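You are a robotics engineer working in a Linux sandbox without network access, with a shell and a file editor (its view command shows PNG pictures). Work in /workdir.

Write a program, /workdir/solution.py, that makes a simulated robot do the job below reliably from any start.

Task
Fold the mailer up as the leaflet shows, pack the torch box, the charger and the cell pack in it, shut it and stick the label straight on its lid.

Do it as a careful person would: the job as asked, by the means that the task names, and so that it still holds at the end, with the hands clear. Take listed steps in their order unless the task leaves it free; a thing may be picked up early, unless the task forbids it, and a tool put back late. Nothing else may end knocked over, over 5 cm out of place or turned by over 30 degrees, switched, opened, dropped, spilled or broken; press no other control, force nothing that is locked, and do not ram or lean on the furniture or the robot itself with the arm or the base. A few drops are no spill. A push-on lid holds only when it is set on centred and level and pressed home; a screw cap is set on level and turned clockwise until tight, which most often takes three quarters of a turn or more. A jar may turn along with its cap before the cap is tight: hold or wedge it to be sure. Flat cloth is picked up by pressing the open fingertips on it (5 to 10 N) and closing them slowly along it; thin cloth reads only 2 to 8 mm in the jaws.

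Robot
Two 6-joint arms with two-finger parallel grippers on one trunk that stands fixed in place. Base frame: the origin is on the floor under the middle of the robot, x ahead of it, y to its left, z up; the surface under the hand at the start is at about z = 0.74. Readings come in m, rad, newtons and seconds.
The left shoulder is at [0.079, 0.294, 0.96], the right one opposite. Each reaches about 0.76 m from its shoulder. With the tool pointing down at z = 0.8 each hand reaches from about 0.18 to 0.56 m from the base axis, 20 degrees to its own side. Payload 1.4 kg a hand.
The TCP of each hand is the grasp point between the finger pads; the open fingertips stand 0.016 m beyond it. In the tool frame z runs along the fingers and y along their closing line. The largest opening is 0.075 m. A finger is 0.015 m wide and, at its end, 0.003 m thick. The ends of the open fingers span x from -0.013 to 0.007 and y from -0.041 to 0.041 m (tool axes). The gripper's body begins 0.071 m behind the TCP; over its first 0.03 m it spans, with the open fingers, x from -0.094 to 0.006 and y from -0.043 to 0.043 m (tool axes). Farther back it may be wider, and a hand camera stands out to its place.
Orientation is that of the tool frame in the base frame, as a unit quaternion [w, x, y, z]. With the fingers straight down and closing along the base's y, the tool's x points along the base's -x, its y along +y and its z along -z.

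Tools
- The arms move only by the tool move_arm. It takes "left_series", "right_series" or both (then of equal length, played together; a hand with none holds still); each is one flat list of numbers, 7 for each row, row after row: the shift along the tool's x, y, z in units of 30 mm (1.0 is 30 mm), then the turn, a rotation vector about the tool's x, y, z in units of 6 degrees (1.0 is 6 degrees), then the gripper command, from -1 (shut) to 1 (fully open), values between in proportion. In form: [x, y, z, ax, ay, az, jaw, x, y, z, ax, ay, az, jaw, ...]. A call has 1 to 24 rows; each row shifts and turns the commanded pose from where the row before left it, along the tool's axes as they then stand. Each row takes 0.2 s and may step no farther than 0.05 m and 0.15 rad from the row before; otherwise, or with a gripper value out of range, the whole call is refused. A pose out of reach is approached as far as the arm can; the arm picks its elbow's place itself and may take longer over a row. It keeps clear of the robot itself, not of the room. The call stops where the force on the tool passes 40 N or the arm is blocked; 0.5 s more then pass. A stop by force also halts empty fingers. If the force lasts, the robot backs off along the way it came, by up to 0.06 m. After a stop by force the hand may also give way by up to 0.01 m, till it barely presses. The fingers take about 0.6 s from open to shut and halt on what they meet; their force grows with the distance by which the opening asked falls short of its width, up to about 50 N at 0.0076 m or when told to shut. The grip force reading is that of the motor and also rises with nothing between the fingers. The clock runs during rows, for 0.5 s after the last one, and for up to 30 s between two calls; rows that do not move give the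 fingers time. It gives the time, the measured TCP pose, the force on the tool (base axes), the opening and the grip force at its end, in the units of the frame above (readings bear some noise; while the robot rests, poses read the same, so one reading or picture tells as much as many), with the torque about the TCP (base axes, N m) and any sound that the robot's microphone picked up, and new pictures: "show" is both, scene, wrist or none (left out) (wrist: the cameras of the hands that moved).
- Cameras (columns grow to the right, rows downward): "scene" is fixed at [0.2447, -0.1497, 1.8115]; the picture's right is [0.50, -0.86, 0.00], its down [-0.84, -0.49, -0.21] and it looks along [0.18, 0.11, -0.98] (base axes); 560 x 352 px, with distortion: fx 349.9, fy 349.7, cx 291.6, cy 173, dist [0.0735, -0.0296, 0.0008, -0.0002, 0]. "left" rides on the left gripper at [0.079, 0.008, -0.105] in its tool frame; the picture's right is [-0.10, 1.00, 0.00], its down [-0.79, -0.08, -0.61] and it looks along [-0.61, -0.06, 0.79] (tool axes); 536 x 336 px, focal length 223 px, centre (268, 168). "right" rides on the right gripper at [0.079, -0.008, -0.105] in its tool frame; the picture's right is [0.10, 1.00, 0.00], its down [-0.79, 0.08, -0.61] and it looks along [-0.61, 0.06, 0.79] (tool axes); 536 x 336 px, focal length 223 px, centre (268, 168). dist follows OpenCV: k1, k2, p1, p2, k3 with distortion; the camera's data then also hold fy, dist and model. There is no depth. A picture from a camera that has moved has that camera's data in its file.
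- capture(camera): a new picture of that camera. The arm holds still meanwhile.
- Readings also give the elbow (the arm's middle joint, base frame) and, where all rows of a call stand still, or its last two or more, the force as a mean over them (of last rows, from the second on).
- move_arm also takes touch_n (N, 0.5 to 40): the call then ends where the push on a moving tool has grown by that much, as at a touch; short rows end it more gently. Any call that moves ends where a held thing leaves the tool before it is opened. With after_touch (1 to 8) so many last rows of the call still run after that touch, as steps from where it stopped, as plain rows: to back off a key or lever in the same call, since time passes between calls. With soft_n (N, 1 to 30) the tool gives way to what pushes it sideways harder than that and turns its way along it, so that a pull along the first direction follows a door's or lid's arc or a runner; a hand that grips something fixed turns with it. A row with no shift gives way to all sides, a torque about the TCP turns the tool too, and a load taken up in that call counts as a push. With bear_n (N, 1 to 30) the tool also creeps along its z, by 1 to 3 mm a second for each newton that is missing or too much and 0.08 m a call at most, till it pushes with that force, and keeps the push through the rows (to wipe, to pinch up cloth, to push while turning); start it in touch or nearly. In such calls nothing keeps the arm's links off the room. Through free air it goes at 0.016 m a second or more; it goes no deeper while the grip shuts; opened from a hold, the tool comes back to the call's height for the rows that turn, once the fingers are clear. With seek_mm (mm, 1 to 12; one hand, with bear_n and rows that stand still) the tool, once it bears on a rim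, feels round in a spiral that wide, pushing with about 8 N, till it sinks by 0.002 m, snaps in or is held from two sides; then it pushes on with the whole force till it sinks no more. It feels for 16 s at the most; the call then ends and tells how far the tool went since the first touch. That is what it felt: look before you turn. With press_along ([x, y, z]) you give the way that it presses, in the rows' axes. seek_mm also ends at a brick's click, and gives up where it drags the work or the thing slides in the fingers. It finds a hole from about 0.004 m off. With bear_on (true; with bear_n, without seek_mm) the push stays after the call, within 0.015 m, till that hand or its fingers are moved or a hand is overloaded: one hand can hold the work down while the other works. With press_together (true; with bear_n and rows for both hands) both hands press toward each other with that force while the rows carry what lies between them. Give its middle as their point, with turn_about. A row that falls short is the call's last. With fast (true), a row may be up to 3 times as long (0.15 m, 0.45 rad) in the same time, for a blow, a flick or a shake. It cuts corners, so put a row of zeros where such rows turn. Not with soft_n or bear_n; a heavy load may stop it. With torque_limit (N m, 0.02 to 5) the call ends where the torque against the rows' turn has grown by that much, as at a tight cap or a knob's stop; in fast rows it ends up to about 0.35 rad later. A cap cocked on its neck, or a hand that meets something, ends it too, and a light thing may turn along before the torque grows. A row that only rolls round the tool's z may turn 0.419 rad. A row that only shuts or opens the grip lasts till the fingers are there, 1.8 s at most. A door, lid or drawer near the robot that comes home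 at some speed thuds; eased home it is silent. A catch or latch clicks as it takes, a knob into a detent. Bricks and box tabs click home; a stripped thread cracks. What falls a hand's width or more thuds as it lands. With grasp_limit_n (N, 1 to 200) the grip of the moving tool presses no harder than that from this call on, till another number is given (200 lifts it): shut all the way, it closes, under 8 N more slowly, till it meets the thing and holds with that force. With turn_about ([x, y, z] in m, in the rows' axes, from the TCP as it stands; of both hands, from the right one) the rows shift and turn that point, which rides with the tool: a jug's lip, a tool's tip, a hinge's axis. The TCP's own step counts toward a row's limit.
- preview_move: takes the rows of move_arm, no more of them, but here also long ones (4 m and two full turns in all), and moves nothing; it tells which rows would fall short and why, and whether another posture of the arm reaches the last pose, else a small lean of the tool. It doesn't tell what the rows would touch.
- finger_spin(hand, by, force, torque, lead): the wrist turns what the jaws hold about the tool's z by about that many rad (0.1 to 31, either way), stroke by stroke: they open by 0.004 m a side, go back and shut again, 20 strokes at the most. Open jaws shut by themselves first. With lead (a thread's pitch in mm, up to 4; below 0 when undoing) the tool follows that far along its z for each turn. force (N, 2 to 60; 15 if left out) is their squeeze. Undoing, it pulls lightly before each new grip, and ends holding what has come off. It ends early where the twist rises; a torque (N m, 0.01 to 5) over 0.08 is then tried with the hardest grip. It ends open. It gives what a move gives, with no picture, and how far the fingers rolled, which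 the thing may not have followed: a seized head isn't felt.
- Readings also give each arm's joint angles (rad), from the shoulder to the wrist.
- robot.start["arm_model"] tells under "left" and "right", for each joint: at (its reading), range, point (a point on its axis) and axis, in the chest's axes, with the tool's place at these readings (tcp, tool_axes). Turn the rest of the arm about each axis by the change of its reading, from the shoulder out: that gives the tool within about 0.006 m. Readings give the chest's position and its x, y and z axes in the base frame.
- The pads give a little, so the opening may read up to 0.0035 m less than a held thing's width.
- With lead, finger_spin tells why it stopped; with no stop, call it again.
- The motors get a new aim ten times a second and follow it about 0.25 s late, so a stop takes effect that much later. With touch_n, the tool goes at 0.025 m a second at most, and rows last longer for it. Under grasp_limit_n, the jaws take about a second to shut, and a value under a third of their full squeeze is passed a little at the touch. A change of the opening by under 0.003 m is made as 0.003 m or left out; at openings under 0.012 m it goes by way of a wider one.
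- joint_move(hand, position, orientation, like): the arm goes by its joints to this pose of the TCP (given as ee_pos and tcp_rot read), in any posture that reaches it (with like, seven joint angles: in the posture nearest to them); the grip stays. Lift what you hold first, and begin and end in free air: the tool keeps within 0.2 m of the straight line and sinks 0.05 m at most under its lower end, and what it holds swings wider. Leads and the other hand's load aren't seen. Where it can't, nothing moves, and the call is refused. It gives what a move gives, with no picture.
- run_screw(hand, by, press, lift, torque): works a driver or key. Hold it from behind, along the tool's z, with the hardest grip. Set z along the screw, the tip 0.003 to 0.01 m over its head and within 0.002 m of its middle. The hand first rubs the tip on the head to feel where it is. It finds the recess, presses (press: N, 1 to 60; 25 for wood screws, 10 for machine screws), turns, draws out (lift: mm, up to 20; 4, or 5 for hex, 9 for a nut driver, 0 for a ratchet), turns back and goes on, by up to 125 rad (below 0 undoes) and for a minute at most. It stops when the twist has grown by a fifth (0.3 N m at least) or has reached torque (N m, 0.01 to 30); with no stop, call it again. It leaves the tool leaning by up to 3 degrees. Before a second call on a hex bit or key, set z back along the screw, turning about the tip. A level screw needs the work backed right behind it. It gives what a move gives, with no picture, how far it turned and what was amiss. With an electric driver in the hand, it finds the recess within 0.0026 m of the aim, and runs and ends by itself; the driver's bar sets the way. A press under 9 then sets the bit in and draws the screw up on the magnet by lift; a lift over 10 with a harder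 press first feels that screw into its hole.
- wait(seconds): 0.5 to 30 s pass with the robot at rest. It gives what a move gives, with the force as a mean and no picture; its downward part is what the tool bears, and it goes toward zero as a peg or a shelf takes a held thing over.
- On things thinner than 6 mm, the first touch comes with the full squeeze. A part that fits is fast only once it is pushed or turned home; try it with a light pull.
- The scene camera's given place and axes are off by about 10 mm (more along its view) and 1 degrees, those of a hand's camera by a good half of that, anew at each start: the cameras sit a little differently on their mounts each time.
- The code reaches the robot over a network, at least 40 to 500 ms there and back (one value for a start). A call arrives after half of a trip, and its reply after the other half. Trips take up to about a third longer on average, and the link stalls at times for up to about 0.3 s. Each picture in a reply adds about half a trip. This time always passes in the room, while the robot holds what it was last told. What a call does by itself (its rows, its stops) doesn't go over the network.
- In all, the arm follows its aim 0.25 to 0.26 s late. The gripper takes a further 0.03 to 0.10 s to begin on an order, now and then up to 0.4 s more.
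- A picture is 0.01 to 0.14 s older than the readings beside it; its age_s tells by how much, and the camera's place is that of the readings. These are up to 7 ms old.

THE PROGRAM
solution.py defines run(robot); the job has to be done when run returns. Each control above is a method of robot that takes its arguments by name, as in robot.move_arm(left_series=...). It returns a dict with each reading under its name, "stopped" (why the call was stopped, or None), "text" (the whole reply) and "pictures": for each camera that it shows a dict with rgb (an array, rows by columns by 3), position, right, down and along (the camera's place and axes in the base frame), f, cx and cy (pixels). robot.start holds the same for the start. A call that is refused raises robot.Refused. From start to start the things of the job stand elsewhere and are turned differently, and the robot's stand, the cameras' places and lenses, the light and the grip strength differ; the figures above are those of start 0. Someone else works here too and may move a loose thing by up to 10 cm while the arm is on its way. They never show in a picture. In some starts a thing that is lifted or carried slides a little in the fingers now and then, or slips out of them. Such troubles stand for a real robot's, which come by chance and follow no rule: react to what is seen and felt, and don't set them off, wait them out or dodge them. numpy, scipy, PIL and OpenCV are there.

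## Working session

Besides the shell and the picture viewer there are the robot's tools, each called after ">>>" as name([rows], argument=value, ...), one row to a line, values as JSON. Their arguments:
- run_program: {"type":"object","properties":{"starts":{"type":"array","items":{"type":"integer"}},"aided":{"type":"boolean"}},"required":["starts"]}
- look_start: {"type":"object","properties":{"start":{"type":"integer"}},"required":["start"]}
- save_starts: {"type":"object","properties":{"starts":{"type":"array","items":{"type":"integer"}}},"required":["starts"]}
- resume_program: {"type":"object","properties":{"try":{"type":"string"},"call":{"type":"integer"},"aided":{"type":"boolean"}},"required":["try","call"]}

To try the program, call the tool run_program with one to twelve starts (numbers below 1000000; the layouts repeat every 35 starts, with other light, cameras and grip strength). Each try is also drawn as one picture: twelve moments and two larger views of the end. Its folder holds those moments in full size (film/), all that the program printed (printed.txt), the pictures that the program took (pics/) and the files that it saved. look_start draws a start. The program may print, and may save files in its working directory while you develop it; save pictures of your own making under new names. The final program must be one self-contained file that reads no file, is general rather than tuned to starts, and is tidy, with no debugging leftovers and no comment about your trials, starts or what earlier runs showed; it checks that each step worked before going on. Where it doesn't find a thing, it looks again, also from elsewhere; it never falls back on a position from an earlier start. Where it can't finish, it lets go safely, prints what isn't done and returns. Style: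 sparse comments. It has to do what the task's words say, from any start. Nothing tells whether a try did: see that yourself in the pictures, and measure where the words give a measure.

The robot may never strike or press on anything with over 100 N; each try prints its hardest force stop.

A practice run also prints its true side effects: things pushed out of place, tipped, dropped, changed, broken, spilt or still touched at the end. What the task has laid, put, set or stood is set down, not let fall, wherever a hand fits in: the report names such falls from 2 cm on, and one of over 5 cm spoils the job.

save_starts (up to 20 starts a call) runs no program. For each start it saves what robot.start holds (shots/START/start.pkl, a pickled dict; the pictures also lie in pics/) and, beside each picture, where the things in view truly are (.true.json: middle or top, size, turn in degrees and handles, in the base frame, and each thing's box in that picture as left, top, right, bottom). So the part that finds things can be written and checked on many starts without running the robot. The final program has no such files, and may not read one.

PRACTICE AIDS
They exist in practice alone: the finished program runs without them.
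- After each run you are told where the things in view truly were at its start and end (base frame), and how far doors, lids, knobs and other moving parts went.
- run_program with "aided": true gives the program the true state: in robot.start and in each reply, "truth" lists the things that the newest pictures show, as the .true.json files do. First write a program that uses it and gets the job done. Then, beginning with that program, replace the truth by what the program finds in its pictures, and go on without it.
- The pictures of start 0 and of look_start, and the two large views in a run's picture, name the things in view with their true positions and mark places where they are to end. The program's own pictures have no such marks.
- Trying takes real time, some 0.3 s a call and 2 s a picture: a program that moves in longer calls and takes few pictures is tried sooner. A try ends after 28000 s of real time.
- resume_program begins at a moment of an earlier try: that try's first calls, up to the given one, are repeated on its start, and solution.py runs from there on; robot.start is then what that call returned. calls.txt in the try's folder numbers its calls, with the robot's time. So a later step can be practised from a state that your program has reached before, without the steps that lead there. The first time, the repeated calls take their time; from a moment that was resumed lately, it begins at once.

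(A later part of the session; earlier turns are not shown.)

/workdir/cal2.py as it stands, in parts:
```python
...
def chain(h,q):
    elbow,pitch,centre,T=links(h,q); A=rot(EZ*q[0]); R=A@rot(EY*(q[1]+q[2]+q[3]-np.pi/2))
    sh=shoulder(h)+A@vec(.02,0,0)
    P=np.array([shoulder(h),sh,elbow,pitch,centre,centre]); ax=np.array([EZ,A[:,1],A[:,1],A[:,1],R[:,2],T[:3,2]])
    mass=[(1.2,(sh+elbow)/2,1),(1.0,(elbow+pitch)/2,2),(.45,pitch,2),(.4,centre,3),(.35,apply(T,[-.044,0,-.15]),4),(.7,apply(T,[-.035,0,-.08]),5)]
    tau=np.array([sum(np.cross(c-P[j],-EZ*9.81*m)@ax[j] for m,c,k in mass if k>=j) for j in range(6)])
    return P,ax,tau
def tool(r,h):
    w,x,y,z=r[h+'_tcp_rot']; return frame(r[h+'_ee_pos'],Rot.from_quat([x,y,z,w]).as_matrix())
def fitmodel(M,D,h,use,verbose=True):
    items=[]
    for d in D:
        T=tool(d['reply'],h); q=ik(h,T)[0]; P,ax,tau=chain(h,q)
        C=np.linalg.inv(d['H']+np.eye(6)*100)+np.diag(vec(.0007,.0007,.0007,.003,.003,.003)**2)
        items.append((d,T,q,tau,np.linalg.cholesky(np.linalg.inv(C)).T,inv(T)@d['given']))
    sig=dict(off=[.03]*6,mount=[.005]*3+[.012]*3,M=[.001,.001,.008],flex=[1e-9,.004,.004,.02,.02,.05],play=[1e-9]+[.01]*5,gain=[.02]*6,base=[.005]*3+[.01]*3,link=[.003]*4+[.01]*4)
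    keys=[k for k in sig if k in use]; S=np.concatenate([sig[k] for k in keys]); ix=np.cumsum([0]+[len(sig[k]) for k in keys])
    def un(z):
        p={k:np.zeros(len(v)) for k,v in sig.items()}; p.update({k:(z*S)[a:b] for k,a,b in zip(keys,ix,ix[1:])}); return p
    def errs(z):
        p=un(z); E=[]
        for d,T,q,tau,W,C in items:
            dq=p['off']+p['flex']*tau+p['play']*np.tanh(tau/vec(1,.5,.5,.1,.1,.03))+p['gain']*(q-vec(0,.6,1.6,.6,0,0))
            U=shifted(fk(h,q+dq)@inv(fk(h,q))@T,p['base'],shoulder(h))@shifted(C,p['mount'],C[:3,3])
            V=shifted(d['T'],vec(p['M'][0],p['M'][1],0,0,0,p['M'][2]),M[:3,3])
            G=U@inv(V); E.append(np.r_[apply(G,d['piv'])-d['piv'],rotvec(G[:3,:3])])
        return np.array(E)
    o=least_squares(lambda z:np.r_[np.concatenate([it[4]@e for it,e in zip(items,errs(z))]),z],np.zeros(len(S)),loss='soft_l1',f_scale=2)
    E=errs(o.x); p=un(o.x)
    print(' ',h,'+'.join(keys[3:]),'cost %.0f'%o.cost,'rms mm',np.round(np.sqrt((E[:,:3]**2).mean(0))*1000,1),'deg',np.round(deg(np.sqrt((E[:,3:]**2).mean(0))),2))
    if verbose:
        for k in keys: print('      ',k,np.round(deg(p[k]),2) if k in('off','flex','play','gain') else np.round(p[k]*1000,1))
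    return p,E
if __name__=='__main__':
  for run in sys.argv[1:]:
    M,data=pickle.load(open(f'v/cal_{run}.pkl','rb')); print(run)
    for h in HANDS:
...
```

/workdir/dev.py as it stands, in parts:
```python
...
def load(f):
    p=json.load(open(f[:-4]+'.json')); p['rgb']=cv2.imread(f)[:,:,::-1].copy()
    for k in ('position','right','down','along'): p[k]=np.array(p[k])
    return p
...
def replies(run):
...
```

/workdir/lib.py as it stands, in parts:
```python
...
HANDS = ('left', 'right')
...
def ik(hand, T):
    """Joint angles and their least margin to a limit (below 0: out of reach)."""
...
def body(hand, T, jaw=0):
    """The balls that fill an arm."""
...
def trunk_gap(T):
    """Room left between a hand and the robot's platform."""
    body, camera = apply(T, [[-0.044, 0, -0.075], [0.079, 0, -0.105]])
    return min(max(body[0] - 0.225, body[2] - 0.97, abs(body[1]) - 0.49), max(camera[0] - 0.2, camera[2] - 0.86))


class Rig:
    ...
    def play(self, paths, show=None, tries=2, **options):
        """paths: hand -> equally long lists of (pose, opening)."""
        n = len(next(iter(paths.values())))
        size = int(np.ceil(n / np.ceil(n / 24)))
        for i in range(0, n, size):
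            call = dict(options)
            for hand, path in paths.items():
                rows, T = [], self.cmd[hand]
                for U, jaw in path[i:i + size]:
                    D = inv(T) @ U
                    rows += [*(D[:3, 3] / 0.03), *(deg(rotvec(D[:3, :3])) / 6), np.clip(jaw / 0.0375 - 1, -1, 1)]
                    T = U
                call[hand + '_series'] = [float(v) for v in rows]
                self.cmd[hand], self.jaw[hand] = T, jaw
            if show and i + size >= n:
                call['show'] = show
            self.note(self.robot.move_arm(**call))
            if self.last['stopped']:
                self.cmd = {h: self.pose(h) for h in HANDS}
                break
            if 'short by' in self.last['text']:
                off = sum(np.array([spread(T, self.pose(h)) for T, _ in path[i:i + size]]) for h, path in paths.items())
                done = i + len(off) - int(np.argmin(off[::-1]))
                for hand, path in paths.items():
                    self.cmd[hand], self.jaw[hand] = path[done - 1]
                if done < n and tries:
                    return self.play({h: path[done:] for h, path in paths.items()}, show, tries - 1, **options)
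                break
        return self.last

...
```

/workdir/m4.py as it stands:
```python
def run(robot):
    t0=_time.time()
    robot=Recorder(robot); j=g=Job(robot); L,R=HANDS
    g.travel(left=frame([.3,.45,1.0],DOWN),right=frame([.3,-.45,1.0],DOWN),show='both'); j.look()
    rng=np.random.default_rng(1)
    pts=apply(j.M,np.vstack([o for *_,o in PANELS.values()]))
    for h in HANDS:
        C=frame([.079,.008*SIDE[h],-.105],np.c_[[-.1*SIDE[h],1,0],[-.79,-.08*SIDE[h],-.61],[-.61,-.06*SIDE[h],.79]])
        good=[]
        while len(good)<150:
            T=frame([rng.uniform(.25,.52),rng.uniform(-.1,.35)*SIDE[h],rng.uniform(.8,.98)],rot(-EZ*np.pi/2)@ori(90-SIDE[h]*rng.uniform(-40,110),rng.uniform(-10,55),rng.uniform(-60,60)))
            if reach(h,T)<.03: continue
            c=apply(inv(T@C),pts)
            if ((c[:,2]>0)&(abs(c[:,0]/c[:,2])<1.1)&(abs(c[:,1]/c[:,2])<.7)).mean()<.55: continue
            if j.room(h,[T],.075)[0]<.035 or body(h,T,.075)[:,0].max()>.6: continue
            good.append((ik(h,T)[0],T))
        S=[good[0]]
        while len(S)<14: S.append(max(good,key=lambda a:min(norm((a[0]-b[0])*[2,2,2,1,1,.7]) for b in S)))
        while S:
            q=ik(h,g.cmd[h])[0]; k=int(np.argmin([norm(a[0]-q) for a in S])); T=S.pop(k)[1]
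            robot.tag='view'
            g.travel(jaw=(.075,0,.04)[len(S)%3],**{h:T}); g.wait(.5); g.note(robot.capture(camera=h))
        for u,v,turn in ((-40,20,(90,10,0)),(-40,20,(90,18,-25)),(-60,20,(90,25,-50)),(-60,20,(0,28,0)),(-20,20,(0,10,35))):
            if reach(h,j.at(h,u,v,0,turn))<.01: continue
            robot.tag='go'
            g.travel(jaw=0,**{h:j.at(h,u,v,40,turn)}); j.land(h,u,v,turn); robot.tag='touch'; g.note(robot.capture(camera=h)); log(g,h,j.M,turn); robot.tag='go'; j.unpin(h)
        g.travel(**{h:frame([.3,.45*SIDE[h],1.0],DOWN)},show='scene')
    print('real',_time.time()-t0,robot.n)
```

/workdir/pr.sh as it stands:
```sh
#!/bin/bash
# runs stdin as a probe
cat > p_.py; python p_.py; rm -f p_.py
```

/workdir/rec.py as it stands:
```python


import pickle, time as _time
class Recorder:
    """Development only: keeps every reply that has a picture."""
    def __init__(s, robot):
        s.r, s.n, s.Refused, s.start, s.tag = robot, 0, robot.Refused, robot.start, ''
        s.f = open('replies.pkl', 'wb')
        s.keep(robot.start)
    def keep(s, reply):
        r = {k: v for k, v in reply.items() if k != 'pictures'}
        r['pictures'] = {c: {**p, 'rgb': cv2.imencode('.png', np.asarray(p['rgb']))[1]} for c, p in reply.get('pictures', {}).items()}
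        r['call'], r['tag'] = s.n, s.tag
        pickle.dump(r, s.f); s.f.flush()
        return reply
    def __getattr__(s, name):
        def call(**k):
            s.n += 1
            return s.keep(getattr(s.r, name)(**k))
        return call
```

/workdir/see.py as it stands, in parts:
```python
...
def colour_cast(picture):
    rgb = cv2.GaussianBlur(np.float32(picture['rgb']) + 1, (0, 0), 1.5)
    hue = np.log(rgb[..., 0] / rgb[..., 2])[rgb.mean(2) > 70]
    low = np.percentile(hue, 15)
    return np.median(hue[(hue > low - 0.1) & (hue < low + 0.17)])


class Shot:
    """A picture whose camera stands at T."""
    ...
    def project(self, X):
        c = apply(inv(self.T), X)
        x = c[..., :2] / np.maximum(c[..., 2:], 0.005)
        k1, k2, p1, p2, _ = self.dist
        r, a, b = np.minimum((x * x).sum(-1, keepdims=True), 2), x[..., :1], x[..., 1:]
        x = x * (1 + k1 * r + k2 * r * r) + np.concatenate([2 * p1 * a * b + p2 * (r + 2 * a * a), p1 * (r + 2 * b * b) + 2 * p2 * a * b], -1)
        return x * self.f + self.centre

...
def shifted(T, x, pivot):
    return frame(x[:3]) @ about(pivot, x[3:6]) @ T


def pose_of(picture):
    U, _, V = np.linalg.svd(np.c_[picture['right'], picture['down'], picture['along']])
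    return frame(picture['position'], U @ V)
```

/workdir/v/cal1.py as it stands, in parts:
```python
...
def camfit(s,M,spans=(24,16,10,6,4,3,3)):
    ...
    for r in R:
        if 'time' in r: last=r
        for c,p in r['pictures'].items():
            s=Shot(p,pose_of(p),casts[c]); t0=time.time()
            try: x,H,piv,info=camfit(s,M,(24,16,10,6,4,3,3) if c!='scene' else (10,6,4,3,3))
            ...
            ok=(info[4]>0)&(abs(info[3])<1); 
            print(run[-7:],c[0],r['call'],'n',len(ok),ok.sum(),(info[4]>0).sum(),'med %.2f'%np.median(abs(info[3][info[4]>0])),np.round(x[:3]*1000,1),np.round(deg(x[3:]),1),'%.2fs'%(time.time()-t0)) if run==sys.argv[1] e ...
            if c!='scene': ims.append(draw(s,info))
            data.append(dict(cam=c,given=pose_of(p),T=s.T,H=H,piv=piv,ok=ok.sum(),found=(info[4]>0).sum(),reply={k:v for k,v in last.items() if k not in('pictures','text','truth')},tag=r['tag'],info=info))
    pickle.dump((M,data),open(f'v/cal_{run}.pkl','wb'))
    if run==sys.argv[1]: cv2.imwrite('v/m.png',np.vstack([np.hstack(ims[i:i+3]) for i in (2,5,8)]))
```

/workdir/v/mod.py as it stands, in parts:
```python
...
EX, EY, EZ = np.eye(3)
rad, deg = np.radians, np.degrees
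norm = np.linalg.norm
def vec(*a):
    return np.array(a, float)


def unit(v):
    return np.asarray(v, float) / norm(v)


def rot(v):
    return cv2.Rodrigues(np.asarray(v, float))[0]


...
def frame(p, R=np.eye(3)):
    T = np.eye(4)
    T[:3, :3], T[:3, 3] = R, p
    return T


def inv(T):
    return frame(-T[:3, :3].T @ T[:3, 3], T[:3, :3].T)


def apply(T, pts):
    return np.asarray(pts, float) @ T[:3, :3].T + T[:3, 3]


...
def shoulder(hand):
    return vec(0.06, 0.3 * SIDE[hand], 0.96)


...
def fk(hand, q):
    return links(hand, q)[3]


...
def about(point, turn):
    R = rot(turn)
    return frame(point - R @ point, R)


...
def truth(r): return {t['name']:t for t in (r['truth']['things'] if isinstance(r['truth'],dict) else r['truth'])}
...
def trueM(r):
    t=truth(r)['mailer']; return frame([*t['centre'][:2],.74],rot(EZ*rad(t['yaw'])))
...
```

```bash
cd /workdir; ./pr.sh <<'E'
from cal2 import *
acc={}
for run in '097_start1 097_start9 097_start22 097_start16'.split():
    M,data=pickle.load(open(f'v/cal_{run}.pkl','rb')); print(run); h='left'
    D=[d for d in data if d['cam']==h and d['ok']>60 and d['ok']>.7*d['found'] and d['tag']!='touch']
    fitmodel(M,D,h,['off','mount','M','base'])
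    fitmodel(M,D,h,['off','mount','M','base','flex','play','gain'],False)
    for d in D:
        i,px,n,r,w=d['info']; X=apply(M,RIM[i]); dist=norm(X-d['T'][:3,3],axis=1)
        for a,b,c,e in zip(i,r,w,dist):
            if c==1 and abs(b)<3 and e<.35: acc.setdefault(a,[]).append(b*e/223*1000)
groups={}
for a,v in acc.items():
    k=NAMES[RIM_PANEL[a]].replace('R','L'); o=RIM_OUT[a]*[np.sign(RIM[a,0]) if k not in('F','tuck','B') or abs(RIM_OUT[a,0])>.1 else 1,1,1]
    if k in('floor','Lo','Lt','Li'): o=o*[1,np.sign(RIM[a,1]),1]
    if k=='eLF': o=o*[1,-1,1]; k='eLB'
    groups.setdefault((k,round(deg(np.arctan2(o[1],o[0])))),[]).extend(v)
for k in sorted(groups):
    if len(groups[k])>8: print(k,len(groups[k]),'%.2f'%np.median(groups[k]),end=' ; ')
E
```

```text
097_start1
  left base cost 38 rms mm [1.  1.4 0.9] deg [0.27 0.24 0.15]
       off [ 1.23  0.19  0.09  2.28 -3.07 -0.48]
       mount [ 0.3  2.1 -2.5 -3.6  1.  -2.6]
       M [-0.2  0.   1.3]
       base [ 7.1 -1.  -3.2 12.7 -7.9  2.3]
  left flex+play+gain+base cost 25 rms mm [0.8 1.2 0.8] deg [0.26 0.19 0.16]
097_start9
  left base cost 37 rms mm [0.7 1.6 0.9] deg [0.4  0.22 0.23]
       off [-0.22  0.23  0.43 -0.02  0.1  -3.07]
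       mount [ 6.  -1.4 -1.3  1.9  0.8 -5.4]
       M [-0.1 -0.   2.2]
       base [  2.8   0.8  -2.2   8.6 -17.9  -0.4]
  left flex+play+gain+base cost 25 rms mm [0.8 1.5 0.8] deg [0.32 0.15 0.25]
097_start22
  left base cost 52 rms mm [1.  1.8 1.5] deg [0.14 0.29 0.25]
       off [ 0.73 -0.07  0.78  0.35 -1.57  0.43]
       mount [ 8.8 -3.  -9.2  3.2 -8.2  3.4]
       M [-0.2  0.1 -2.4]
       base [  3.   -2.8  -4.6  10.8 -18.    1.4]
  left flex+play+gain+base cost 37 rms mm [1.  1.4 1.6] deg [0.23 0.22 0.21]
097_start16
  left base cost 37 rms mm [1.4 1.2 0.8] deg [0.24 0.19 0.16]
       off [ 0.52  0.81  0.18  0.18 -0.82 -1.7 ]
       mount [-0.6  0.6 -2.9  6.5 -8.  -4.8]
       M [ 0.   0.1 -3.3]
       base [ -0.9  -1.7  -1.9   7.9 -20.5   1. ]
  left flex+play+gain+base cost 28 rms mm [1.2 1.4 1. ] deg [0.19 0.11 0.17]
('F', -90) 208 0.15 ; ('Li', 0) 270 -0.16 ; ('Li', 88) 340 -0.17 ; ('Lo', 90) 134 0.45 ; ('eLB', -90) 39 0.02 ; ('eLB', 0) 241 0.04 ; ('eLB', 61) 136 -0.12 ; ('eLB', 86) 163 -0.12 ; ('floor', -180) 48 -0.33 ; ('floor', 0) 171 0.23 ; ('floor', 180) 122 -0.09 ; ('tuck', 0) 10 -0.49 ; ('wL', -73) 12 -0.54 ; ('wL', -53) 32 0.01 ; ('wL', -39) 27 0.54 ; ('wL', -33) 30 0.62 ; ('wL', 0) 45 -0.08 ; ('wL', 71) 24 -0.40 ; 
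```

```bash
cd /workdir; python - <<'E'
s=open('cal2.py').read()
s=s.replace("link=[.003]*4+[.01]*4)","tool=[.004]*3+[.04]*3,link=[.002]*5,tilt=[.01]*4)")
s=s.replace("U=shifted(fk(h,q+dq)@inv(fk(h,q))@T,p['base'],shoulder(h))@","""P,ax,_=chain(h,q); U=fk(h,q+dq)@inv(fk(h,q))@T
            seg=[unit(P[2]-P[1]),unit(P[3]-P[2]),unit(P[4]-P[3]),T[:3,2],ax[1]]
            U=frame(p['link']@np.array(seg))@U
            for k,(a,pt) in enumerate(((np.cross(ax[1],EZ),P[1]),(seg[0],P[2]),(seg[1],P[3]),(seg[2],P[4]))): U=about(pt,a*p['tilt'][k])@U
            U=shifted(U,p['base'],shoulder(h))@shifted(np.eye(4),p['tool'],0*EZ)@""")
s=s.replace("'+'.join(keys[3:])","'+'.join(keys)")
open('cal2.py','w').write(s)
E
./pr.sh <<'E'
from cal2 import *
for run in '097_start1 097_start9 097_start22 097_start16'.split():
    M,data=pickle.load(open(f'v/cal_{run}.pkl','rb')); print(run); h='left'
    D=[d for d in data if d['cam']==h and d['ok']>60 and d['ok']>.7*d['found'] and d['tag']!='touch']
    for use in (['tool'],['tool','base'],['off','tool'],['off','link'],['off','tilt'],['off','link','tilt','flex']):
        p,E=fitmodel(M,D,h,['mount','M']+use,False)
    print('      ',np.round(p['link']*1000,1),np.round(p['tilt']*1000,1),np.round(deg(p['off']),1))
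E
```

```text
097_start1
  left mount+M+tool cost 751 rms mm [2.6 5.4 5.9] deg [2.08 1.69 0.99]
  left mount+M+base+tool cost 710 rms mm [3.4 5.5 6. ] deg [1.76 1.22 0.93]
  left off+mount+M+tool cost 84 rms mm [1.8 2.  1.8] deg [0.37 0.35 0.23]
  left off+mount+M+link cost 77 rms mm [1.8 1.8 1.8] deg [0.34 0.34 0.22]
  left off+mount+M+tilt cost 73 rms mm [1.7 1.6 1.9] deg [0.3  0.34 0.19]
  left off+mount+M+flex+link+tilt cost 52 rms mm [1.4 1.4 1.7] deg [0.31 0.24 0.17]
       [-1.6 -0.8  0.2 -0.9 -0.8] [ 8.9  0.6 -2.  -0. ] [ 1.8 -0.1 -0.3  2.  -3.1 -0.1]
097_start9
  left mount+M+tool cost 95 rms mm [1.4 2.1 2.1] deg [0.66 0.55 0.27]
  left mount+M+base+tool cost 56 rms mm [1.2 1.7 1.1] deg [0.46 0.27 0.25]
  left off+mount+M+tool cost 75 rms mm [1.3 2.1 2.1] deg [0.54 0.38 0.24]
  left off+mount+M+link cost 74 rms mm [1.3 1.9 2.1] deg [0.53 0.38 0.23]
  left off+mount+M+tilt cost 73 rms mm [1.2 1.9 2.2] deg [0.49 0.35 0.26]
  left off+mount+M+flex+link+tilt cost 63 rms mm [1.  1.7 2.2] deg [0.42 0.33 0.23]
       [-1.4 -1.2  0.9 -0.2 -1.5] [ 5.7  3.5  0.9 -0.3] [ 0.3 -0.4  0.   0.1 -0.  -2.6]
097_start22
  left mount+M+tool cost 264 rms mm [1.3 3.7 3.7] deg [0.62 0.51 0.41]
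  left mount+M+base+tool cost 247 rms mm [1.4 3.7 4.5] deg [0.37 0.36 0.52]
  left off+mount+M+tool cost 85 rms mm [1.3 2.3 2.3] deg [0.28 0.41 0.23]
  left off+mount+M+link cost 81 rms mm [1.2 1.8 2.2] deg [0.27 0.38 0.23]
  left off+mount+M+tilt cost 83 rms mm [1.3 2.1 2.3] deg [0.25 0.39 0.23]
  left off+mount+M+flex+link+tilt cost 66 rms mm [1.2 1.5 2. ] deg [0.26 0.27 0.21]
       [-1.7 -2.   1.  -1.6 -2. ] [2.1 5.7 1.  1.7] [ 0.6 -1.2  0.5  0.1 -1.5  0.7]
097_start16
  left mount+M+tool cost 152 rms mm [1.9 2.2 2.7] deg [0.62 0.21 0.3 ]
  left mount+M+base+tool cost 132 rms mm [1.8 1.9 1.8] deg [0.66 0.22 0.27]
  left off+mount+M+tool cost 90 rms mm [1.9 1.7 2.4] deg [0.43 0.43 0.23]
  left off+mount+M+link cost 82 rms mm [1.7 1.7 2.3] deg [0.41 0.41 0.23]
  left off+mount+M+tilt cost 86 rms mm [1.9 1.5 2.4] deg [0.39 0.39 0.22]
  left off+mount+M+flex+link+tilt cost 65 rms mm [1.4 1.7 2.3] deg [0.38 0.29 0.19]
       [-0.  -1.4  2.  -0.5 -1.5] [ 6.1  3.9 -0.3  1.9] [ 0.6 -0.9  0.1 -0.1 -0.9 -1.4]
```

```bash
cd /workdir; ./pr.sh <<'E'
from cal2 import *
for run in ('097_start9','097_start22'):
    C=pickle.load(open(f'runs/{run}/cmds.pkl','rb')); seen=set()
    for r in replies(run):
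        if 'short by' in r['text']:
            T=tool(r,'left'); k=round(T[0,3],2)
            if k in seen: continue
            seen.add(k); q=ik('left',T)[0]; b=body('left',T,.075); i=np.argsort(b[:,0]-b[:,3])[:2]
            print([l for l in r['text'].split('\n') if 'short' in l][0][60:],'\n  ',T[:3,3],q,'tg %.3f'%trunk_gap(T),apply(T,[[-0.044, 0, -0.075], [0.079, 0, -0.105]]).ravel(),i,b[i].ravel())
E
sed -i 's/g.note(robot.capture(camera=h))/robot.capture(camera=h)/g; s/if reach(h,T)<.03: continue/if reach(h,T)<.04 or body(h,T,.075)[:-3,0].min()<.21: continue/' m4.py; ./mk.sh lib.py card.py world.py xl.py job.py rec.py m4.py
```

```text
w 1 (row 1: the arm would meet the robot's body; short by 0.01 m and 0.07 rad) 
   [0.2652 0.2228 0.953 ] [-1.0759 -0.4356  2.5864  0.602   1.0571 -0.0424] tg 0.035 [0.2209 0.1693 1.0053 0.1398 0.2591 0.9681] [44 43] [0.0166 0.3804 1.1993 0.035  0.0448 0.3281 1.1783 0.035 ]
w 1 (row 1: the arm would meet the robot's body; short by 0.013 m and 0.105 rad) 
   [0.2646 0.2242 0.9521] [-1.0721 -0.4347  2.5858  0.6109  1.0536 -0.0511] tg 0.035 [0.2209 0.1704 1.0046 0.1391 0.2597 0.9678] [44 43] [0.0164 0.3801 1.1994 0.035  0.0448 0.3279 1.1784 0.035 ]
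w 10 (row 10: the arm would meet the robot's body; short by 0.006 m and 0.07 rad) 
   [0.2851 0.2613 0.9542] [ 0.0046 -0.8776  2.6584  0.4752 -0.1693 -0.2736] tg 0.063 [0.2561 0.2855 1.0325 0.1541 0.2573 0.9631] [44 43] [-0.1231  0.2992  1.1287  0.035  -0.06    0.2994  1.1306  0.035 ]
w 11 (row 11: joint 4 at its end (1 is at the shoulder); short by 0.008 m and 0.017 rad) 
   [ 0.3526 -0.0517  0.959 ] [-0.8421  0.792   0.7838  1.5337  0.1651 -1.4829] tg 0.151 [ 0.3765 -0.032   1.0403  0.2753 -0.1075  1.0494] [44 43] [0.1984 0.1449 1.1454 0.035  0.2393 0.0992 1.1601 0.035 ]
built
```

```bash
cd /workdir; python - <<'E'
s=open('lib.py').read()
s=s.replace("""    return min(max(body[0] - 0.225, body[2] - 0.97, abs(body[1]) - 0.49), max(camera[0] - 0.2, camera[2] - 0.86))""",
"""    return min(max(body[0] - 0.225, body[2] - 0.97, abs(body[1]) - 0.49), max(camera[0] - 0.2, camera[2] - 0.86),
               *(norm(camera - shoulder(h)) - 0.115 for h in HANDS))""")
open('lib.py','w').write(s)
E
./mk.sh lib.py card.py world.py xl.py job.py rec.py m4.py
```

```text
built
```

>>> run_program(starts=[1,18,26], aided=true)

```text
start 1: the program ran to its end; ended at 265 s after 140 calls; force stops 0; side effects: none; picture: runs/098_start1/film.png
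truly, at the start (base frame, m): mailer middle [0.411, 0.055, 0.741], turned -83.0 degrees; torch box middle [0.312, 0.351, 0.753], turned 141.0 degrees; mailer inside top [0.415, 0.055, 0.743], turned -83.0 degrees; charger middle [0.607, 0.314, 0.751], turned 164.0 degrees; cell pack middle [0.317, -0.252, 0.752], turned -79.0 degrees; label middle [0.479, -0.366, 0.815], turned -77.0 degrees; mailer right front ear middle [0.334, -0.078, 0.741], turned to -0.0 degrees (shut 90.0, open 0.0); mailer right wall top middle [0.43, -0.109, 0.741], turned to 0.0 degrees (shut 90.0, open 0.0); mailer right inner wall middle [0.434, -0.143, 0.741], turned to 0.0 degrees (shut 90.0, open 0.0); mailer right outer wall middle [0.426, -0.075, 0.741], turned to 0.0 degrees (shut 90.0, open 0.0); mailer left front ear middle [0.306, 0.166, 0.741], turned to -0.0 degrees (shut 90.0, open 0.0); mailer front wall middle [0.319, 0.044, 0.741], turned to 0.0 degrees (shut 90.0, open 0.0); mailer left outer wall middle [0.396, 0.184, 0.741], turned to 0.0 degrees (shut 90.0, open 0.0); mailer left wall top middle [0.392, 0.218, 0.741], turned to 0.0 degrees (shut 90.0, open 0.0); mailer left inner wall middle [0.388, 0.252, 0.741], turned to 0.0 degrees (shut 90.0, open 0.0); mailer right back ear middle [0.517, -0.056, 0.741], turned to 0.0 degrees (shut 90.0, open 0.0)
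truly, at the end (base frame, m): mailer middle [0.436, 0.056, 0.741], turned -83.0 degrees; torch box middle [0.312, 0.351, 0.753], turned 141.0 degrees; mailer inside top [0.44, 0.056, 0.743], turned -83.0 degrees; charger middle [0.607, 0.314, 0.751], turned 164.0 degrees; cell pack middle [0.317, -0.252, 0.752], turned -79.0 degrees; label middle [0.479, -0.366, 0.815], turned -77.0 degrees; black lead middle [0.374, 0.545, 0.743]; label feeder middle [0.514, -0.358, 0.777], turned -77.0 degrees; black plug middle [0.486, 0.517, 0.746], turned -90.0 degrees; black plug middle [0.486, 0.573, 0.746], turned -90.0 degrees; mailer left inner wall middle [0.413, 0.254, 0.742], turned to -0.0 degrees (shut 90.0, open 0.0); mailer left wall top middle [0.417, 0.22, 0.742], turned to -0.0 degrees (shut 90.0, open 0.0); green plug middle [0.486, 0.632, 0.746], turned -90.0 degrees; mailer left front ear middle [0.331, 0.167, 0.742], turned to 0.0 degrees (shut 90.0, open 0.0); mailer left outer wall middle [0.421, 0.185, 0.742], turned to 0.0 degrees (shut 90.0, open 0.0); mailer left back ear middle [0.513, 0.188, 0.742], turned to 0.0 degrees (shut 90.0, open 0.0)
truly, parts that move: mailer right front ear turns from 90 (shut) to 0 (open) degrees: -0 at the start, -0 to -0 on the way, 0 at the end; mailer right wall top turns from 90 (shut) to 0 (open) degrees: 0 at the start, 0 to 0 on the way, -0 at the end; mailer right inner wall turns from 90 (shut) to 0 (open) degrees: 0 at the start, 0 to 0 on the way, -0 at the end; mailer right outer wall turns from 90 (shut) to 0 (open) degrees: 0 at the start, 0 to 0 on the way, 0 at the end; mailer left front ear turns from 90 (shut) to 0 (open) degrees: -0 at the start, -0 to -0 on the way, 0 at the end; mailer front wall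 turns from 90 (shut) to 0 (open) degrees: 0 at the start, 0 to 0 on the way, 0 at the end; mailer left outer wall turns from 90 (shut) to 0 (open) degrees: 0 at the start, 0 to 0 on the way, 0 at the end; mailer left wall top turns from 90 (shut) to 0 (open) degrees: 0 at the start, 0 to 0 on the way, -0 at the end
(90, 10, 0) l -40 21 4.7 c -40 20 -8 F -1 -1 6  |411 55 741 y-83 t0
(90, 18, -25) l -37 22 5.8 c -40 20 -8 F -2 -3 8  |413 53 741 y-83 t0
(90, 25, -50) l -55 25 6.8 c -60 20 -8 F -1 -0 3  |414 52 741 y-83 t0
(0, 28, 0) l -60 20 5.5 c -60 20 -8 F -1 -2 6  |414 52 741 y-83 t0
(0, 10, 35) l -14 30 14.9 c -20 20 -8 F 1 -2 8  |426 49 741 y-83 t0
(90, 10, 0) r 40 21 6.1 c 40 20 -8 F 1 -0 3  |426 49 741 y-83 t0
(90, 18, -25) r 38 22 10.4 c 40 20 -8 F 3 -4 7  |428 51 741 y-83 t0
(90, 25, -50) r 54 29 13.7 c 60 20 -8 F 1 -2 4  |429 52 741 y-83 t0
(0, 28, 0) r 59 20 8.8 c 60 20 -8 F 1 -0 6  |429 52 741 y-83 t0
(0, 10, 35) r 15 28 15.4 c 20 20 -8 F 2 -6 9  |435 56 742 y-83 t0
real 305.3455083370209 140

start 18: the program ran to its end; ended at 230 s after 140 calls; force stops 0; side effects: none; picture: runs/098_start18/film.png
truly, at the start (base frame, m): mailer middle [0.443, 0.072, 0.741], turned -90.0 degrees; torch box middle [0.426, 0.403, 0.753], turned 162.0 degrees; mailer inside top [0.447, 0.072, 0.743], turned -90.0 degrees; charger middle [0.6, 0.338, 0.751], turned -118.0 degrees; cell pack middle [0.365, -0.263, 0.752], turned 63.0 degrees; label middle [0.65, -0.271, 0.815], turned -91.0 degrees; mailer right front ear middle [0.35, -0.05, 0.741], turned to -0.0 degrees (shut 90.0, open 0.0); mailer right wall top middle [0.441, -0.093, 0.741], turned to 0.0 degrees (shut 90.0, open 0.0); mailer right outer wall middle [0.442, -0.058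, 0.741], turned to 0.0 degrees (shut 90.0, open 0.0); mailer front wall middle [0.35, 0.072, 0.741], turned to 0.0 degrees (shut 90.0, open 0.0); mailer right inner wall middle [0.441, -0.127, 0.741], turned to 0.0 degrees (shut 90.0, open 0.0); black lead middle [0.424, 0.595, 0.743]; mailer right back ear middle [0.533, -0.051, 0.741], turned to 0.0 degrees (shut 90.0, open 0.0); mailer left front ear middle [0.352, 0.195, 0.741], turned to -0.0 degrees (shut 90.0, open 0.0); mailer left inner wall middle [0.444, 0.271, 0.741], turned to 0.0 degrees (shut 90.0, open 0.0); mailer back wall middle [0.536, 0.071, 0.741], turned to -0.0 degrees (shut 90.0, open 0.0)
truly, at the end (base frame, m): mailer middle [0.455, 0.073, 0.742], turned -91.0 degrees; torch box middle [0.426, 0.403, 0.753], turned 162.0 degrees; mailer inside top [0.459, 0.073, 0.743], turned -91.0 degrees; charger middle [0.6, 0.338, 0.751], turned -118.0 degrees; cell pack middle [0.365, -0.263, 0.752], turned 63.0 degrees; label middle [0.65, -0.271, 0.815], turned -91.0 degrees; black lead middle [0.424, 0.595, 0.743]; mailer left inner wall middle [0.457, 0.273, 0.742], turned to -0.0 degrees (shut 90.0, open 0.0); black plug middle [0.536, 0.567, 0.746], turned -90.0 degrees; mailer left front ear middle [0.365, 0.197, 0.742], turned to 0.0 degrees (shut 90.0, open 0.0); mailer left wall top middle [0.457, 0.238, 0.742], turned to -0.0 degrees (shut 90.0, open 0.0); mailer left outer wall middle [0.457, 0.203, 0.742], turned to 0.0 degrees (shut 90.0, open 0.0); mailer left back ear middle [0.548, 0.195, 0.742], turned to 0.0 degrees (shut 90.0, open 0.0); mailer right inner wall middle [0.454, -0.126, 0.742], turned to -0.0 degrees (shut 90.0, open 0.0)
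truly, parts that move: mailer right front ear turns from 90 (shut) to 0 (open) degrees: -0 at the start, -0 to -0 on the way, 0 at the end; mailer right wall top turns from 90 (shut) to 0 (open) degrees: 0 at the start, 0 to 0 on the way, -0 at the end; mailer right outer wall turns from 90 (shut) to 0 (open) degrees: 0 at the start, 0 to 0 on the way, 0 at the end; mailer front wall turns from 90 (shut) to 0 (open) degrees: 0 at the start, 0 to 0 on the way, 0 at the end; mailer right inner wall turns from 90 (shut) to 0 (open) degrees: 0 at the start, 0 to 0 on the way, -0 at the end; mailer right back ear turns from 90 (shut) to 0 (open) degrees: 0 at the start, 0 to 0 on the way, 0 at the end; mailer left front ear turns from 90 (shut) to 0 (open) degrees: -0 at the start, -0 to -0 on the way, 0 at the end; mailer left inner wall turns from 90 (shut) to 0 (open) degrees: 0 at the start, 0 to 0 on the way, -0 at the end
(90, 10, 0) l -40 23 3.2 c -40 20 -8 F 1 0 5  |443 72 741 y-90 t0
(90, 18, -25) l -37 23 6.6 c -40 20 -8 F -1 -3 4  |445 70 741 y-91 t0
(90, 25, -50) l -55 27 8.8 c -60 20 -8 F -1 -2 5  |446 70 741 y-91 t0
(0, 28, 0) l -60 21 5.1 c -60 20 -8 F -1 -3 6  |446 70 741 y-91 t0
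(0, 10, 35) l -17 26 2.0 c -20 20 -8 F 0 0 3  |450 69 741 y-91 t0
(90, 10, 0) r 39 21 5.4 c 40 20 -8 F -0 0 3  |450 69 741 y-91 t0
(90, 18, -25) r 38 25 8.3 c 40 20 -8 F 2 -2 4  |452 71 741 y-91 t0
(90, 25, -50) r 55 27 10.2 c 60 20 -8 F -1 -2 3  |454 72 741 y-90 t0
(0, 28, 0) r 60 22 6.6 c 60 20 -8 F 2 -2 5  |454 72 741 y-90 t0
(0, 10, 35) r 17 23 5.7 c 20 20 -8 F 2 -2 2  |455 73 741 y-91 t0
real 261.53504252433777 140

start 26: the program ran to its end; ended at 223 s after 141 calls; force stops 0; side effects: none; picture: runs/098_start26/film.png
truly, at the start (base frame, m): mailer middle [0.377, 0.129, 0.741], turned -98.0 degrees; torch box middle [0.485, 0.444, 0.753], turned 34.0 degrees; mailer inside top [0.381, 0.128, 0.743], turned -98.0 degrees; charger middle [0.56, 0.304, 0.751], turned 133.0 degrees; cell pack middle [0.507, -0.459, 0.752], turned 107.0 degrees; label middle [0.482, -0.297, 0.815], turned -98.0 degrees; mailer front wall middle [0.285, 0.141, 0.741], turned to 0.0 degrees (shut 90.0, open 0.0); mailer left outer wall middle [0.394, 0.258, 0.741], turned to 0.0 degrees (shut 90.0, open 0.0); mailer left front ear middle [0.303, 0.262, 0.741], turned to -0.0 degrees (shut 90.0, open 0.0); mailer left wall top middle [0.399, 0.292, 0.741], turned to 0.0 degrees (shut 90.0, open 0.0); mailer back wall middle [0.47, 0.116, 0.741], turned to -0.0 degrees (shut 90.0, open 0.0); mailer left back ear middle [0.484, 0.238, 0.741], turned to 0.0 degrees (shut 90.0, open 0.0); mailer left inner wall middle [0.404, 0.326, 0.741], turned to 0.0 degrees (shut 90.0, open 0.0); mailer right front ear middle [0.27, 0.019, 0.741], turned to -0.0 degrees (shut 90.0, open 0.0); mailer right outer wall middle [0.36, 0.0, 0.741], turned to 0.0 degrees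 (shut 90.0, open 0.0); mailer right back ear middle [0.452, -0.005, 0.741], turned to 0.0 degrees (shut 90.0, open 0.0)
truly, at the end (base frame, m): mailer middle [0.389, 0.139, 0.741], turned -97.0 degrees; torch box middle [0.485, 0.444, 0.753], turned 34.0 degrees; mailer inside top [0.393, 0.139, 0.743], turned -97.0 degrees; charger middle [0.56, 0.304, 0.751], turned 133.0 degrees; cell pack middle [0.507, -0.459, 0.752], turned 107.0 degrees; label middle [0.482, -0.297, 0.815], turned -98.0 degrees; black lead middle [0.374, 0.595, 0.743]; mailer left inner wall middle [0.414, 0.337, 0.742], turned to 0.0 degrees (shut 90.0, open 0.0); mailer left front ear middle [0.313, 0.272, 0.742], turned to 0.0 degrees (shut 90.0, open 0.0); mailer left wall top middle [0.41, 0.303, 0.742], turned to 0.0 degrees (shut 90.0, open 0.0); black plug middle [0.486, 0.567, 0.746], turned -90.0 degrees; label feeder middle [0.517, -0.302, 0.777], turned -98.0 degrees; mailer left outer wall middle [0.405, 0.268, 0.742], turned to 0.0 degrees (shut 90.0, open 0.0); black plug middle [0.486, 0.623, 0.746], turned -90.0 degrees; mailer left back ear middle [0.495, 0.249, 0.742], turned to 0.0 degrees (shut 90.0, open 0.0); green plug middle [0.486, 0.682, 0.746], turned -90.0 degrees
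truly, parts that move: mailer front wall turns from 90 (shut) to 0 (open) degrees: 0 at the start, 0 to 0 on the way, 0 at the end; mailer left outer wall turns from 90 (shut) to 0 (open) degrees: 0 at the start, 0 to 0 on the way, 0 at the end; mailer left front ear turns from 90 (shut) to 0 (open) degrees: -0 at the start, -0 to -0 on the way, 0 at the end; mailer left wall top turns from 90 (shut) to 0 (open) degrees: 0 at the start, 0 to 0 on the way, 0 at the end; mailer back wall turns from 90 (shut) to 0 (open) degrees: -0 at the start, -0 to -0 on the way, -0 at the end; mailer left back ear turns from 90 (shut) to 0 (open) degrees: 0 at the start, 0 to 0 on the way, 0 at the end; mailer left inner wall turns from 90 (shut) to 0 (open) degrees: 0 at the start, 0 to 0 on the way, 0 at the end; mailer right front ear turns from 90 (shut) to 0 (open) degrees: -0 at the start, -0 to -0 on the way, 0 at the end
(90, 10, 0) l -40 22 0.2 c -40 20 -8 F 1 3 4  |377 129 741 y-98 t0
(90, 18, -25) l -40 21 0.8 c -40 20 -8 F 0 -1 5  |378 128 741 y-98 t0
(90, 25, -50) l -57 23 4.4 c -60 20 -8 F -1 -0 4  |378 128 741 y-98 t0
(0, 28, 0) l -60 22 1.4 c -60 20 -8 F -0 -2 6  |378 128 741 y-98 t0
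(0, 10, 35) l -19 19 -6.7 c -20 20 -8 F -1 -1 1  |378 128 741 y-98 t0
(90, 10, 0) r 40 19 8.5 c 40 20 -8 F -1 0 5  |378 128 741 y-98 t0
(90, 18, -25) r 31 24 18.0 c 40 20 -8 F 3 -1 8  |383 135 741 y-97 t0
(90, 25, -50) r 44 29 25.6 c 60 20 -8 F 3 -1 6  |385 137 741 y-97 t0
(0, 28, 0) r 61 20 13.2 c 60 20 -8 F 3 -3 9  |385 137 741 y-97 t0
(0, 10, 35) r 16 22 15.2 c 20 20 -8 F 4 -2 7  |389 139 741 y-97 t0
real 262.185923576355 141
```

```bash
cd /workdir; python - <<'E'
s=open('cal1.py').read()
s=s.replace("        if 'time' in r: last=r\n","        if 'time' in r: last=r\n        if 'mailer' in truth(r): M=trueM(r)\n")
s=s.replace("tag=r['tag'],info=info","tag=r['tag'],info=info,M=M,picture=p")
s=s.replace("pickle.dump((M,data)","pickle.dump((data[0]['M'],data)").replace(" if run==sys.argv[1] else 0"," if 0 else 0")
open('cal1.py','w').write(s)
s=open('cal2.py').read()
s=s.replace("p['M'][2]),M[:3,3])","p['M'][2]),d['M'][:3,3])")
s=s.replace("    return p,E\n","""    def true(T):
        q=ik(h,T)[0]; P,ax,tau=chain(h,q); dq=p['off']+p['flex']*tau+p['play']*np.tanh(tau/vec(1,.5,.5,.1,.1,.03))+p['gain']*(q-vec(0,.6,1.6,.6,0,0))
        return shifted(fk(h,q+dq)@inv(fk(h,q))@T,p['base'],shoulder(h))
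    p['true']=true
    return p,E
""")
open('cal2.py','w').write(s)
E
python cal1.py 098_start1 098_start18 098_start26 097_start1 097_start9 097_start22 097_start16; ./pr.sh <<'E'
from cal2 import *
for run in '098_start1 098_start18 098_start26'.split():
  M,data=pickle.load(open(f'v/cal_{run}.pkl','rb')); print(run)
  for h in HANDS:
    D=[d for d in data if d['cam']==h and d['ok']>60 and d['ok']>.7*d['found'] and d['tag']=='view']
    for use in ([],['base']):
        p,E=fitmodel(M,D,h,['off','mount','M']+use,False)
        ends=vec(*[[x,y,.016] for x in (-.013,.007) for y in (-.003,.003)])
        print('      ',len(D),'off',np.round(deg(p['off']),1),'mt',np.round(p['mount']*1000),'base',np.round(p['base']*1000),'touch',[round((apply(p['true'](tool(d['reply'],h)),ends)[:,2].min()-.743)*1000,1) for d in data if d['cam']==h and d['tag']=='touch'])
E
```

```text
098_start1
  left off+mount+M cost 94 rms mm [1.4 1.6 2.8] deg [0.38 0.37 0.23]
       13 off [ 1.7  0.4  0.2  1.8 -2.8 -0.1] mt [-0.  1. -1. -9.  2. -1.] base [0. 0. 0. 0. 0. 0.] touch [np.float64(-1.8), np.float64(-2.6), np.float64(-2.2), np.float64(-2.4), np.float64(-1.6)]
  left off+mount+M+base cost 42 rms mm [1.1 1.2 1.3] deg [0.22 0.23 0.12]
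       13 off [ 1.2  0.2  0.7  1.6 -3.2 -0.5] mt [ 1.  2. -2. -4.  0. -3.] base [ 7. -1. -0. 16. -7.  2.] touch [np.float64(-2.6), np.float64(-2.9), np.float64(-1.5), np.float64(-2.7), np.float64(-3.3)]
  right off+mount+M cost 78 rms mm [1.5 1.2 1.9] deg [0.24 0.35 0.2 ]
       13 off [-0.7  0.9 -0.3  3.3  0.5  0.7] mt [-12.  -1.  13.   7.  -1.   3.] base [0. 0. 0. 0. 0. 0.] touch [np.float64(-2.5), np.float64(-3.6), np.float64(-4.0), np.float64(-2.9), np.float64(-2.6)]
  right off+mount+M+base cost 38 rms mm [1.  0.7 1.1] deg [0.18 0.22 0.19]
       13 off [-0.3  0.2  0.1  3.5  0.8  1. ] mt [-11.  -2.  12.   3.  -1.   4.] base [ 13.   2.  -3. -10.  -7.  -1.] touch [np.float64(-3.0), np.float64(-4.3), np.float64(-4.5), np.float64(-3.4), np.float64(-4.3)]
098_start18
  left off+mount+M cost 60 rms mm [1.2 0.9 1.9] deg [0.27 0.3  0.21]
       14 off [-0.8 -0.3  0.8 -0.3  2.2  0.5] mt [-3.  0. -0. -7. -2.  1.] base [0. 0. 0. 0. 0. 0.] touch [np.float64(-1.6), np.float64(-2.4), np.float64(-2.5), np.float64(-2.1), np.float64(-1.3)]
  left off+mount+M+base cost 39 rms mm [1.1 1.1 1.5] deg [0.2  0.22 0.19]
       14 off [-0.3  0.1  0.7 -0.1  2.1  0.4] mt [-3.  0. -1. -5. -1.  1.] base [  2.  -6.  -3.   4. -13.  -1.] touch [np.float64(-2.4), np.float64(-3.2), np.float64(-3.0), np.float64(-2.8), np.float64(-2.8)]
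  right off+mount+M cost 60 rms mm [0.9 1.9 1.5] deg [0.21 0.24 0.16]
       14 off [ 0.3  0.6 -0.8  1.1 -1.  -1.5] mt [-9.  9. 16.  5.  1. -8.] base [0. 0. 0. 0. 0. 0.] touch [np.float64(-0.1), np.float64(-1.3), np.float64(-2.6), np.float64(-0.9), np.float64(-0.3)]
  right off+mount+M+base cost 34 rms mm [0.8 1.7 0.8] deg [0.1  0.16 0.12]
       14 off [-0.   0.6 -0.5  0.9 -0.7 -1.2] mt [-8.  8. 16.  2.  1. -8.] base [-0.  5. -0. -9. -8. -0.] touch [np.float64(-1.5), np.float64(-2.3), np.float64(-2.8), np.float64(-2.0), np.float64(-2.3)]
098_start26
  left off+mount+M cost 87 rms mm [1.5 1.5 2.1] deg [0.24 0.26 0.25]
       14 off [-1.3 -1.   1.  -4.4  2.2  0.4] mt [ 2.  3. -6.  7.  3. -1.] base [0. 0. 0. 0. 0. 0.] touch [np.float64(-0.3), np.float64(-1.3), np.float64(-1.5), np.float64(-1.3), np.float64(3.2)]
  left off+mount+M+base cost 46 rms mm [1.1 1.4 1.2] deg [0.23 0.18 0.22]
       14 off [-0.9 -0.5  0.7 -4.4  2.   0.1] mt [ 1.  3. -6. 11.  5. -1.] base [-15.  -1.  -0.   8. -10.  -2.] touch [np.float64(-0.1), np.float64(-0.6), np.float64(-0.4), np.float64(-0.6), np.float64(3.0)]
  right off+mount+M cost 49 rms mm [1.4 1.4 1.2] deg [0.34 0.37 0.24]
       8 off [-1.5  1.1 -0.6  4.5  0.  -0.3] mt [ 7.  0. -2. -6.  2. -1.] base [0. 0. 0. 0. 0. 0.] touch [np.float64(-0.7), np.float64(-1.7), np.float64(-2.5), np.float64(-1.6), np.float64(0.3)]
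  right off+mount+M+base cost 23 rms mm [0.8 0.6 0.7] deg [0.09 0.3  0.19]
       8 off [-0.7  1.1  0.1  4.5  0.2 -0.2] mt [  9.  -1.  -3. -11.   1.  -0.] base [ 12.   3.  -2.  -6. -19.  -1.] touch [np.float64(-2.4), np.float64(-3.9), np.float64(-4.4), np.float64(-3.4), np.float64(-2.2)]
```

```bash
cd /workdir
./pr.sh <<'E'
from cal1 import *
def things(n):
    out={}
    for f in glob.glob(f'shots/{n}/pics/*.true.json'):
        t=json.load(open(f)); t=t['things'] if isinstance(t,dict) else t
        out.update({a['name']:a for a in t})
    return out
ims=[]; names=set()
for n in (15,31,10,8,9,2,28,19,4,32,21,11,29,33,6):
    t=things(n); names|=set(t); p=load(f'shots/{n}/pics/000_scene.png'); M=frame([*t['mailer']['centre'][:2],.74],rot(EZ*rad(t['mailer']['yaw'])))
    s=Shot(p,pose_of(p),colour_cast(p)); camfit(s,M,(10,6,4,3,3))
    Y,X=np.meshgrid(np.arange(.62,-.5,-.0022),np.arange(.88,.1,-.0022))
    im=cv2.remap(p['rgb'],np.float32(s.project(np.stack([X,Y,X*0+.74],-1))),None,cv2.INTER_LINEAR)[:,:,::-1].copy()
    for x in (.2,.4,.6,.7,.8): r=int((.88-x)/.0022); cv2.line(im,(0,r),(600,r),(0,0,255) if x!=.7 else (255,0,0)); cv2.putText(im,str(x),(2,r-2),0,.4,(0,255,255))
    c=int(.62/.0022); cv2.line(im,(c,0),(c,600),(0,0,255)); cv2.putText(im,str(n),(450,340),0,.8,(0,255,255),2); ims.append(im)
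cv2.imwrite('v/m.png',np.vstack([np.hstack(ims[i:i+3]) for i in range(0,15,3)])); print([n for n in names if 'mailer' not in n])
E
```

```text
['label', 'charger', 'black plug', 'black lead', 'torch box', 'label feeder', 'cell pack']
```

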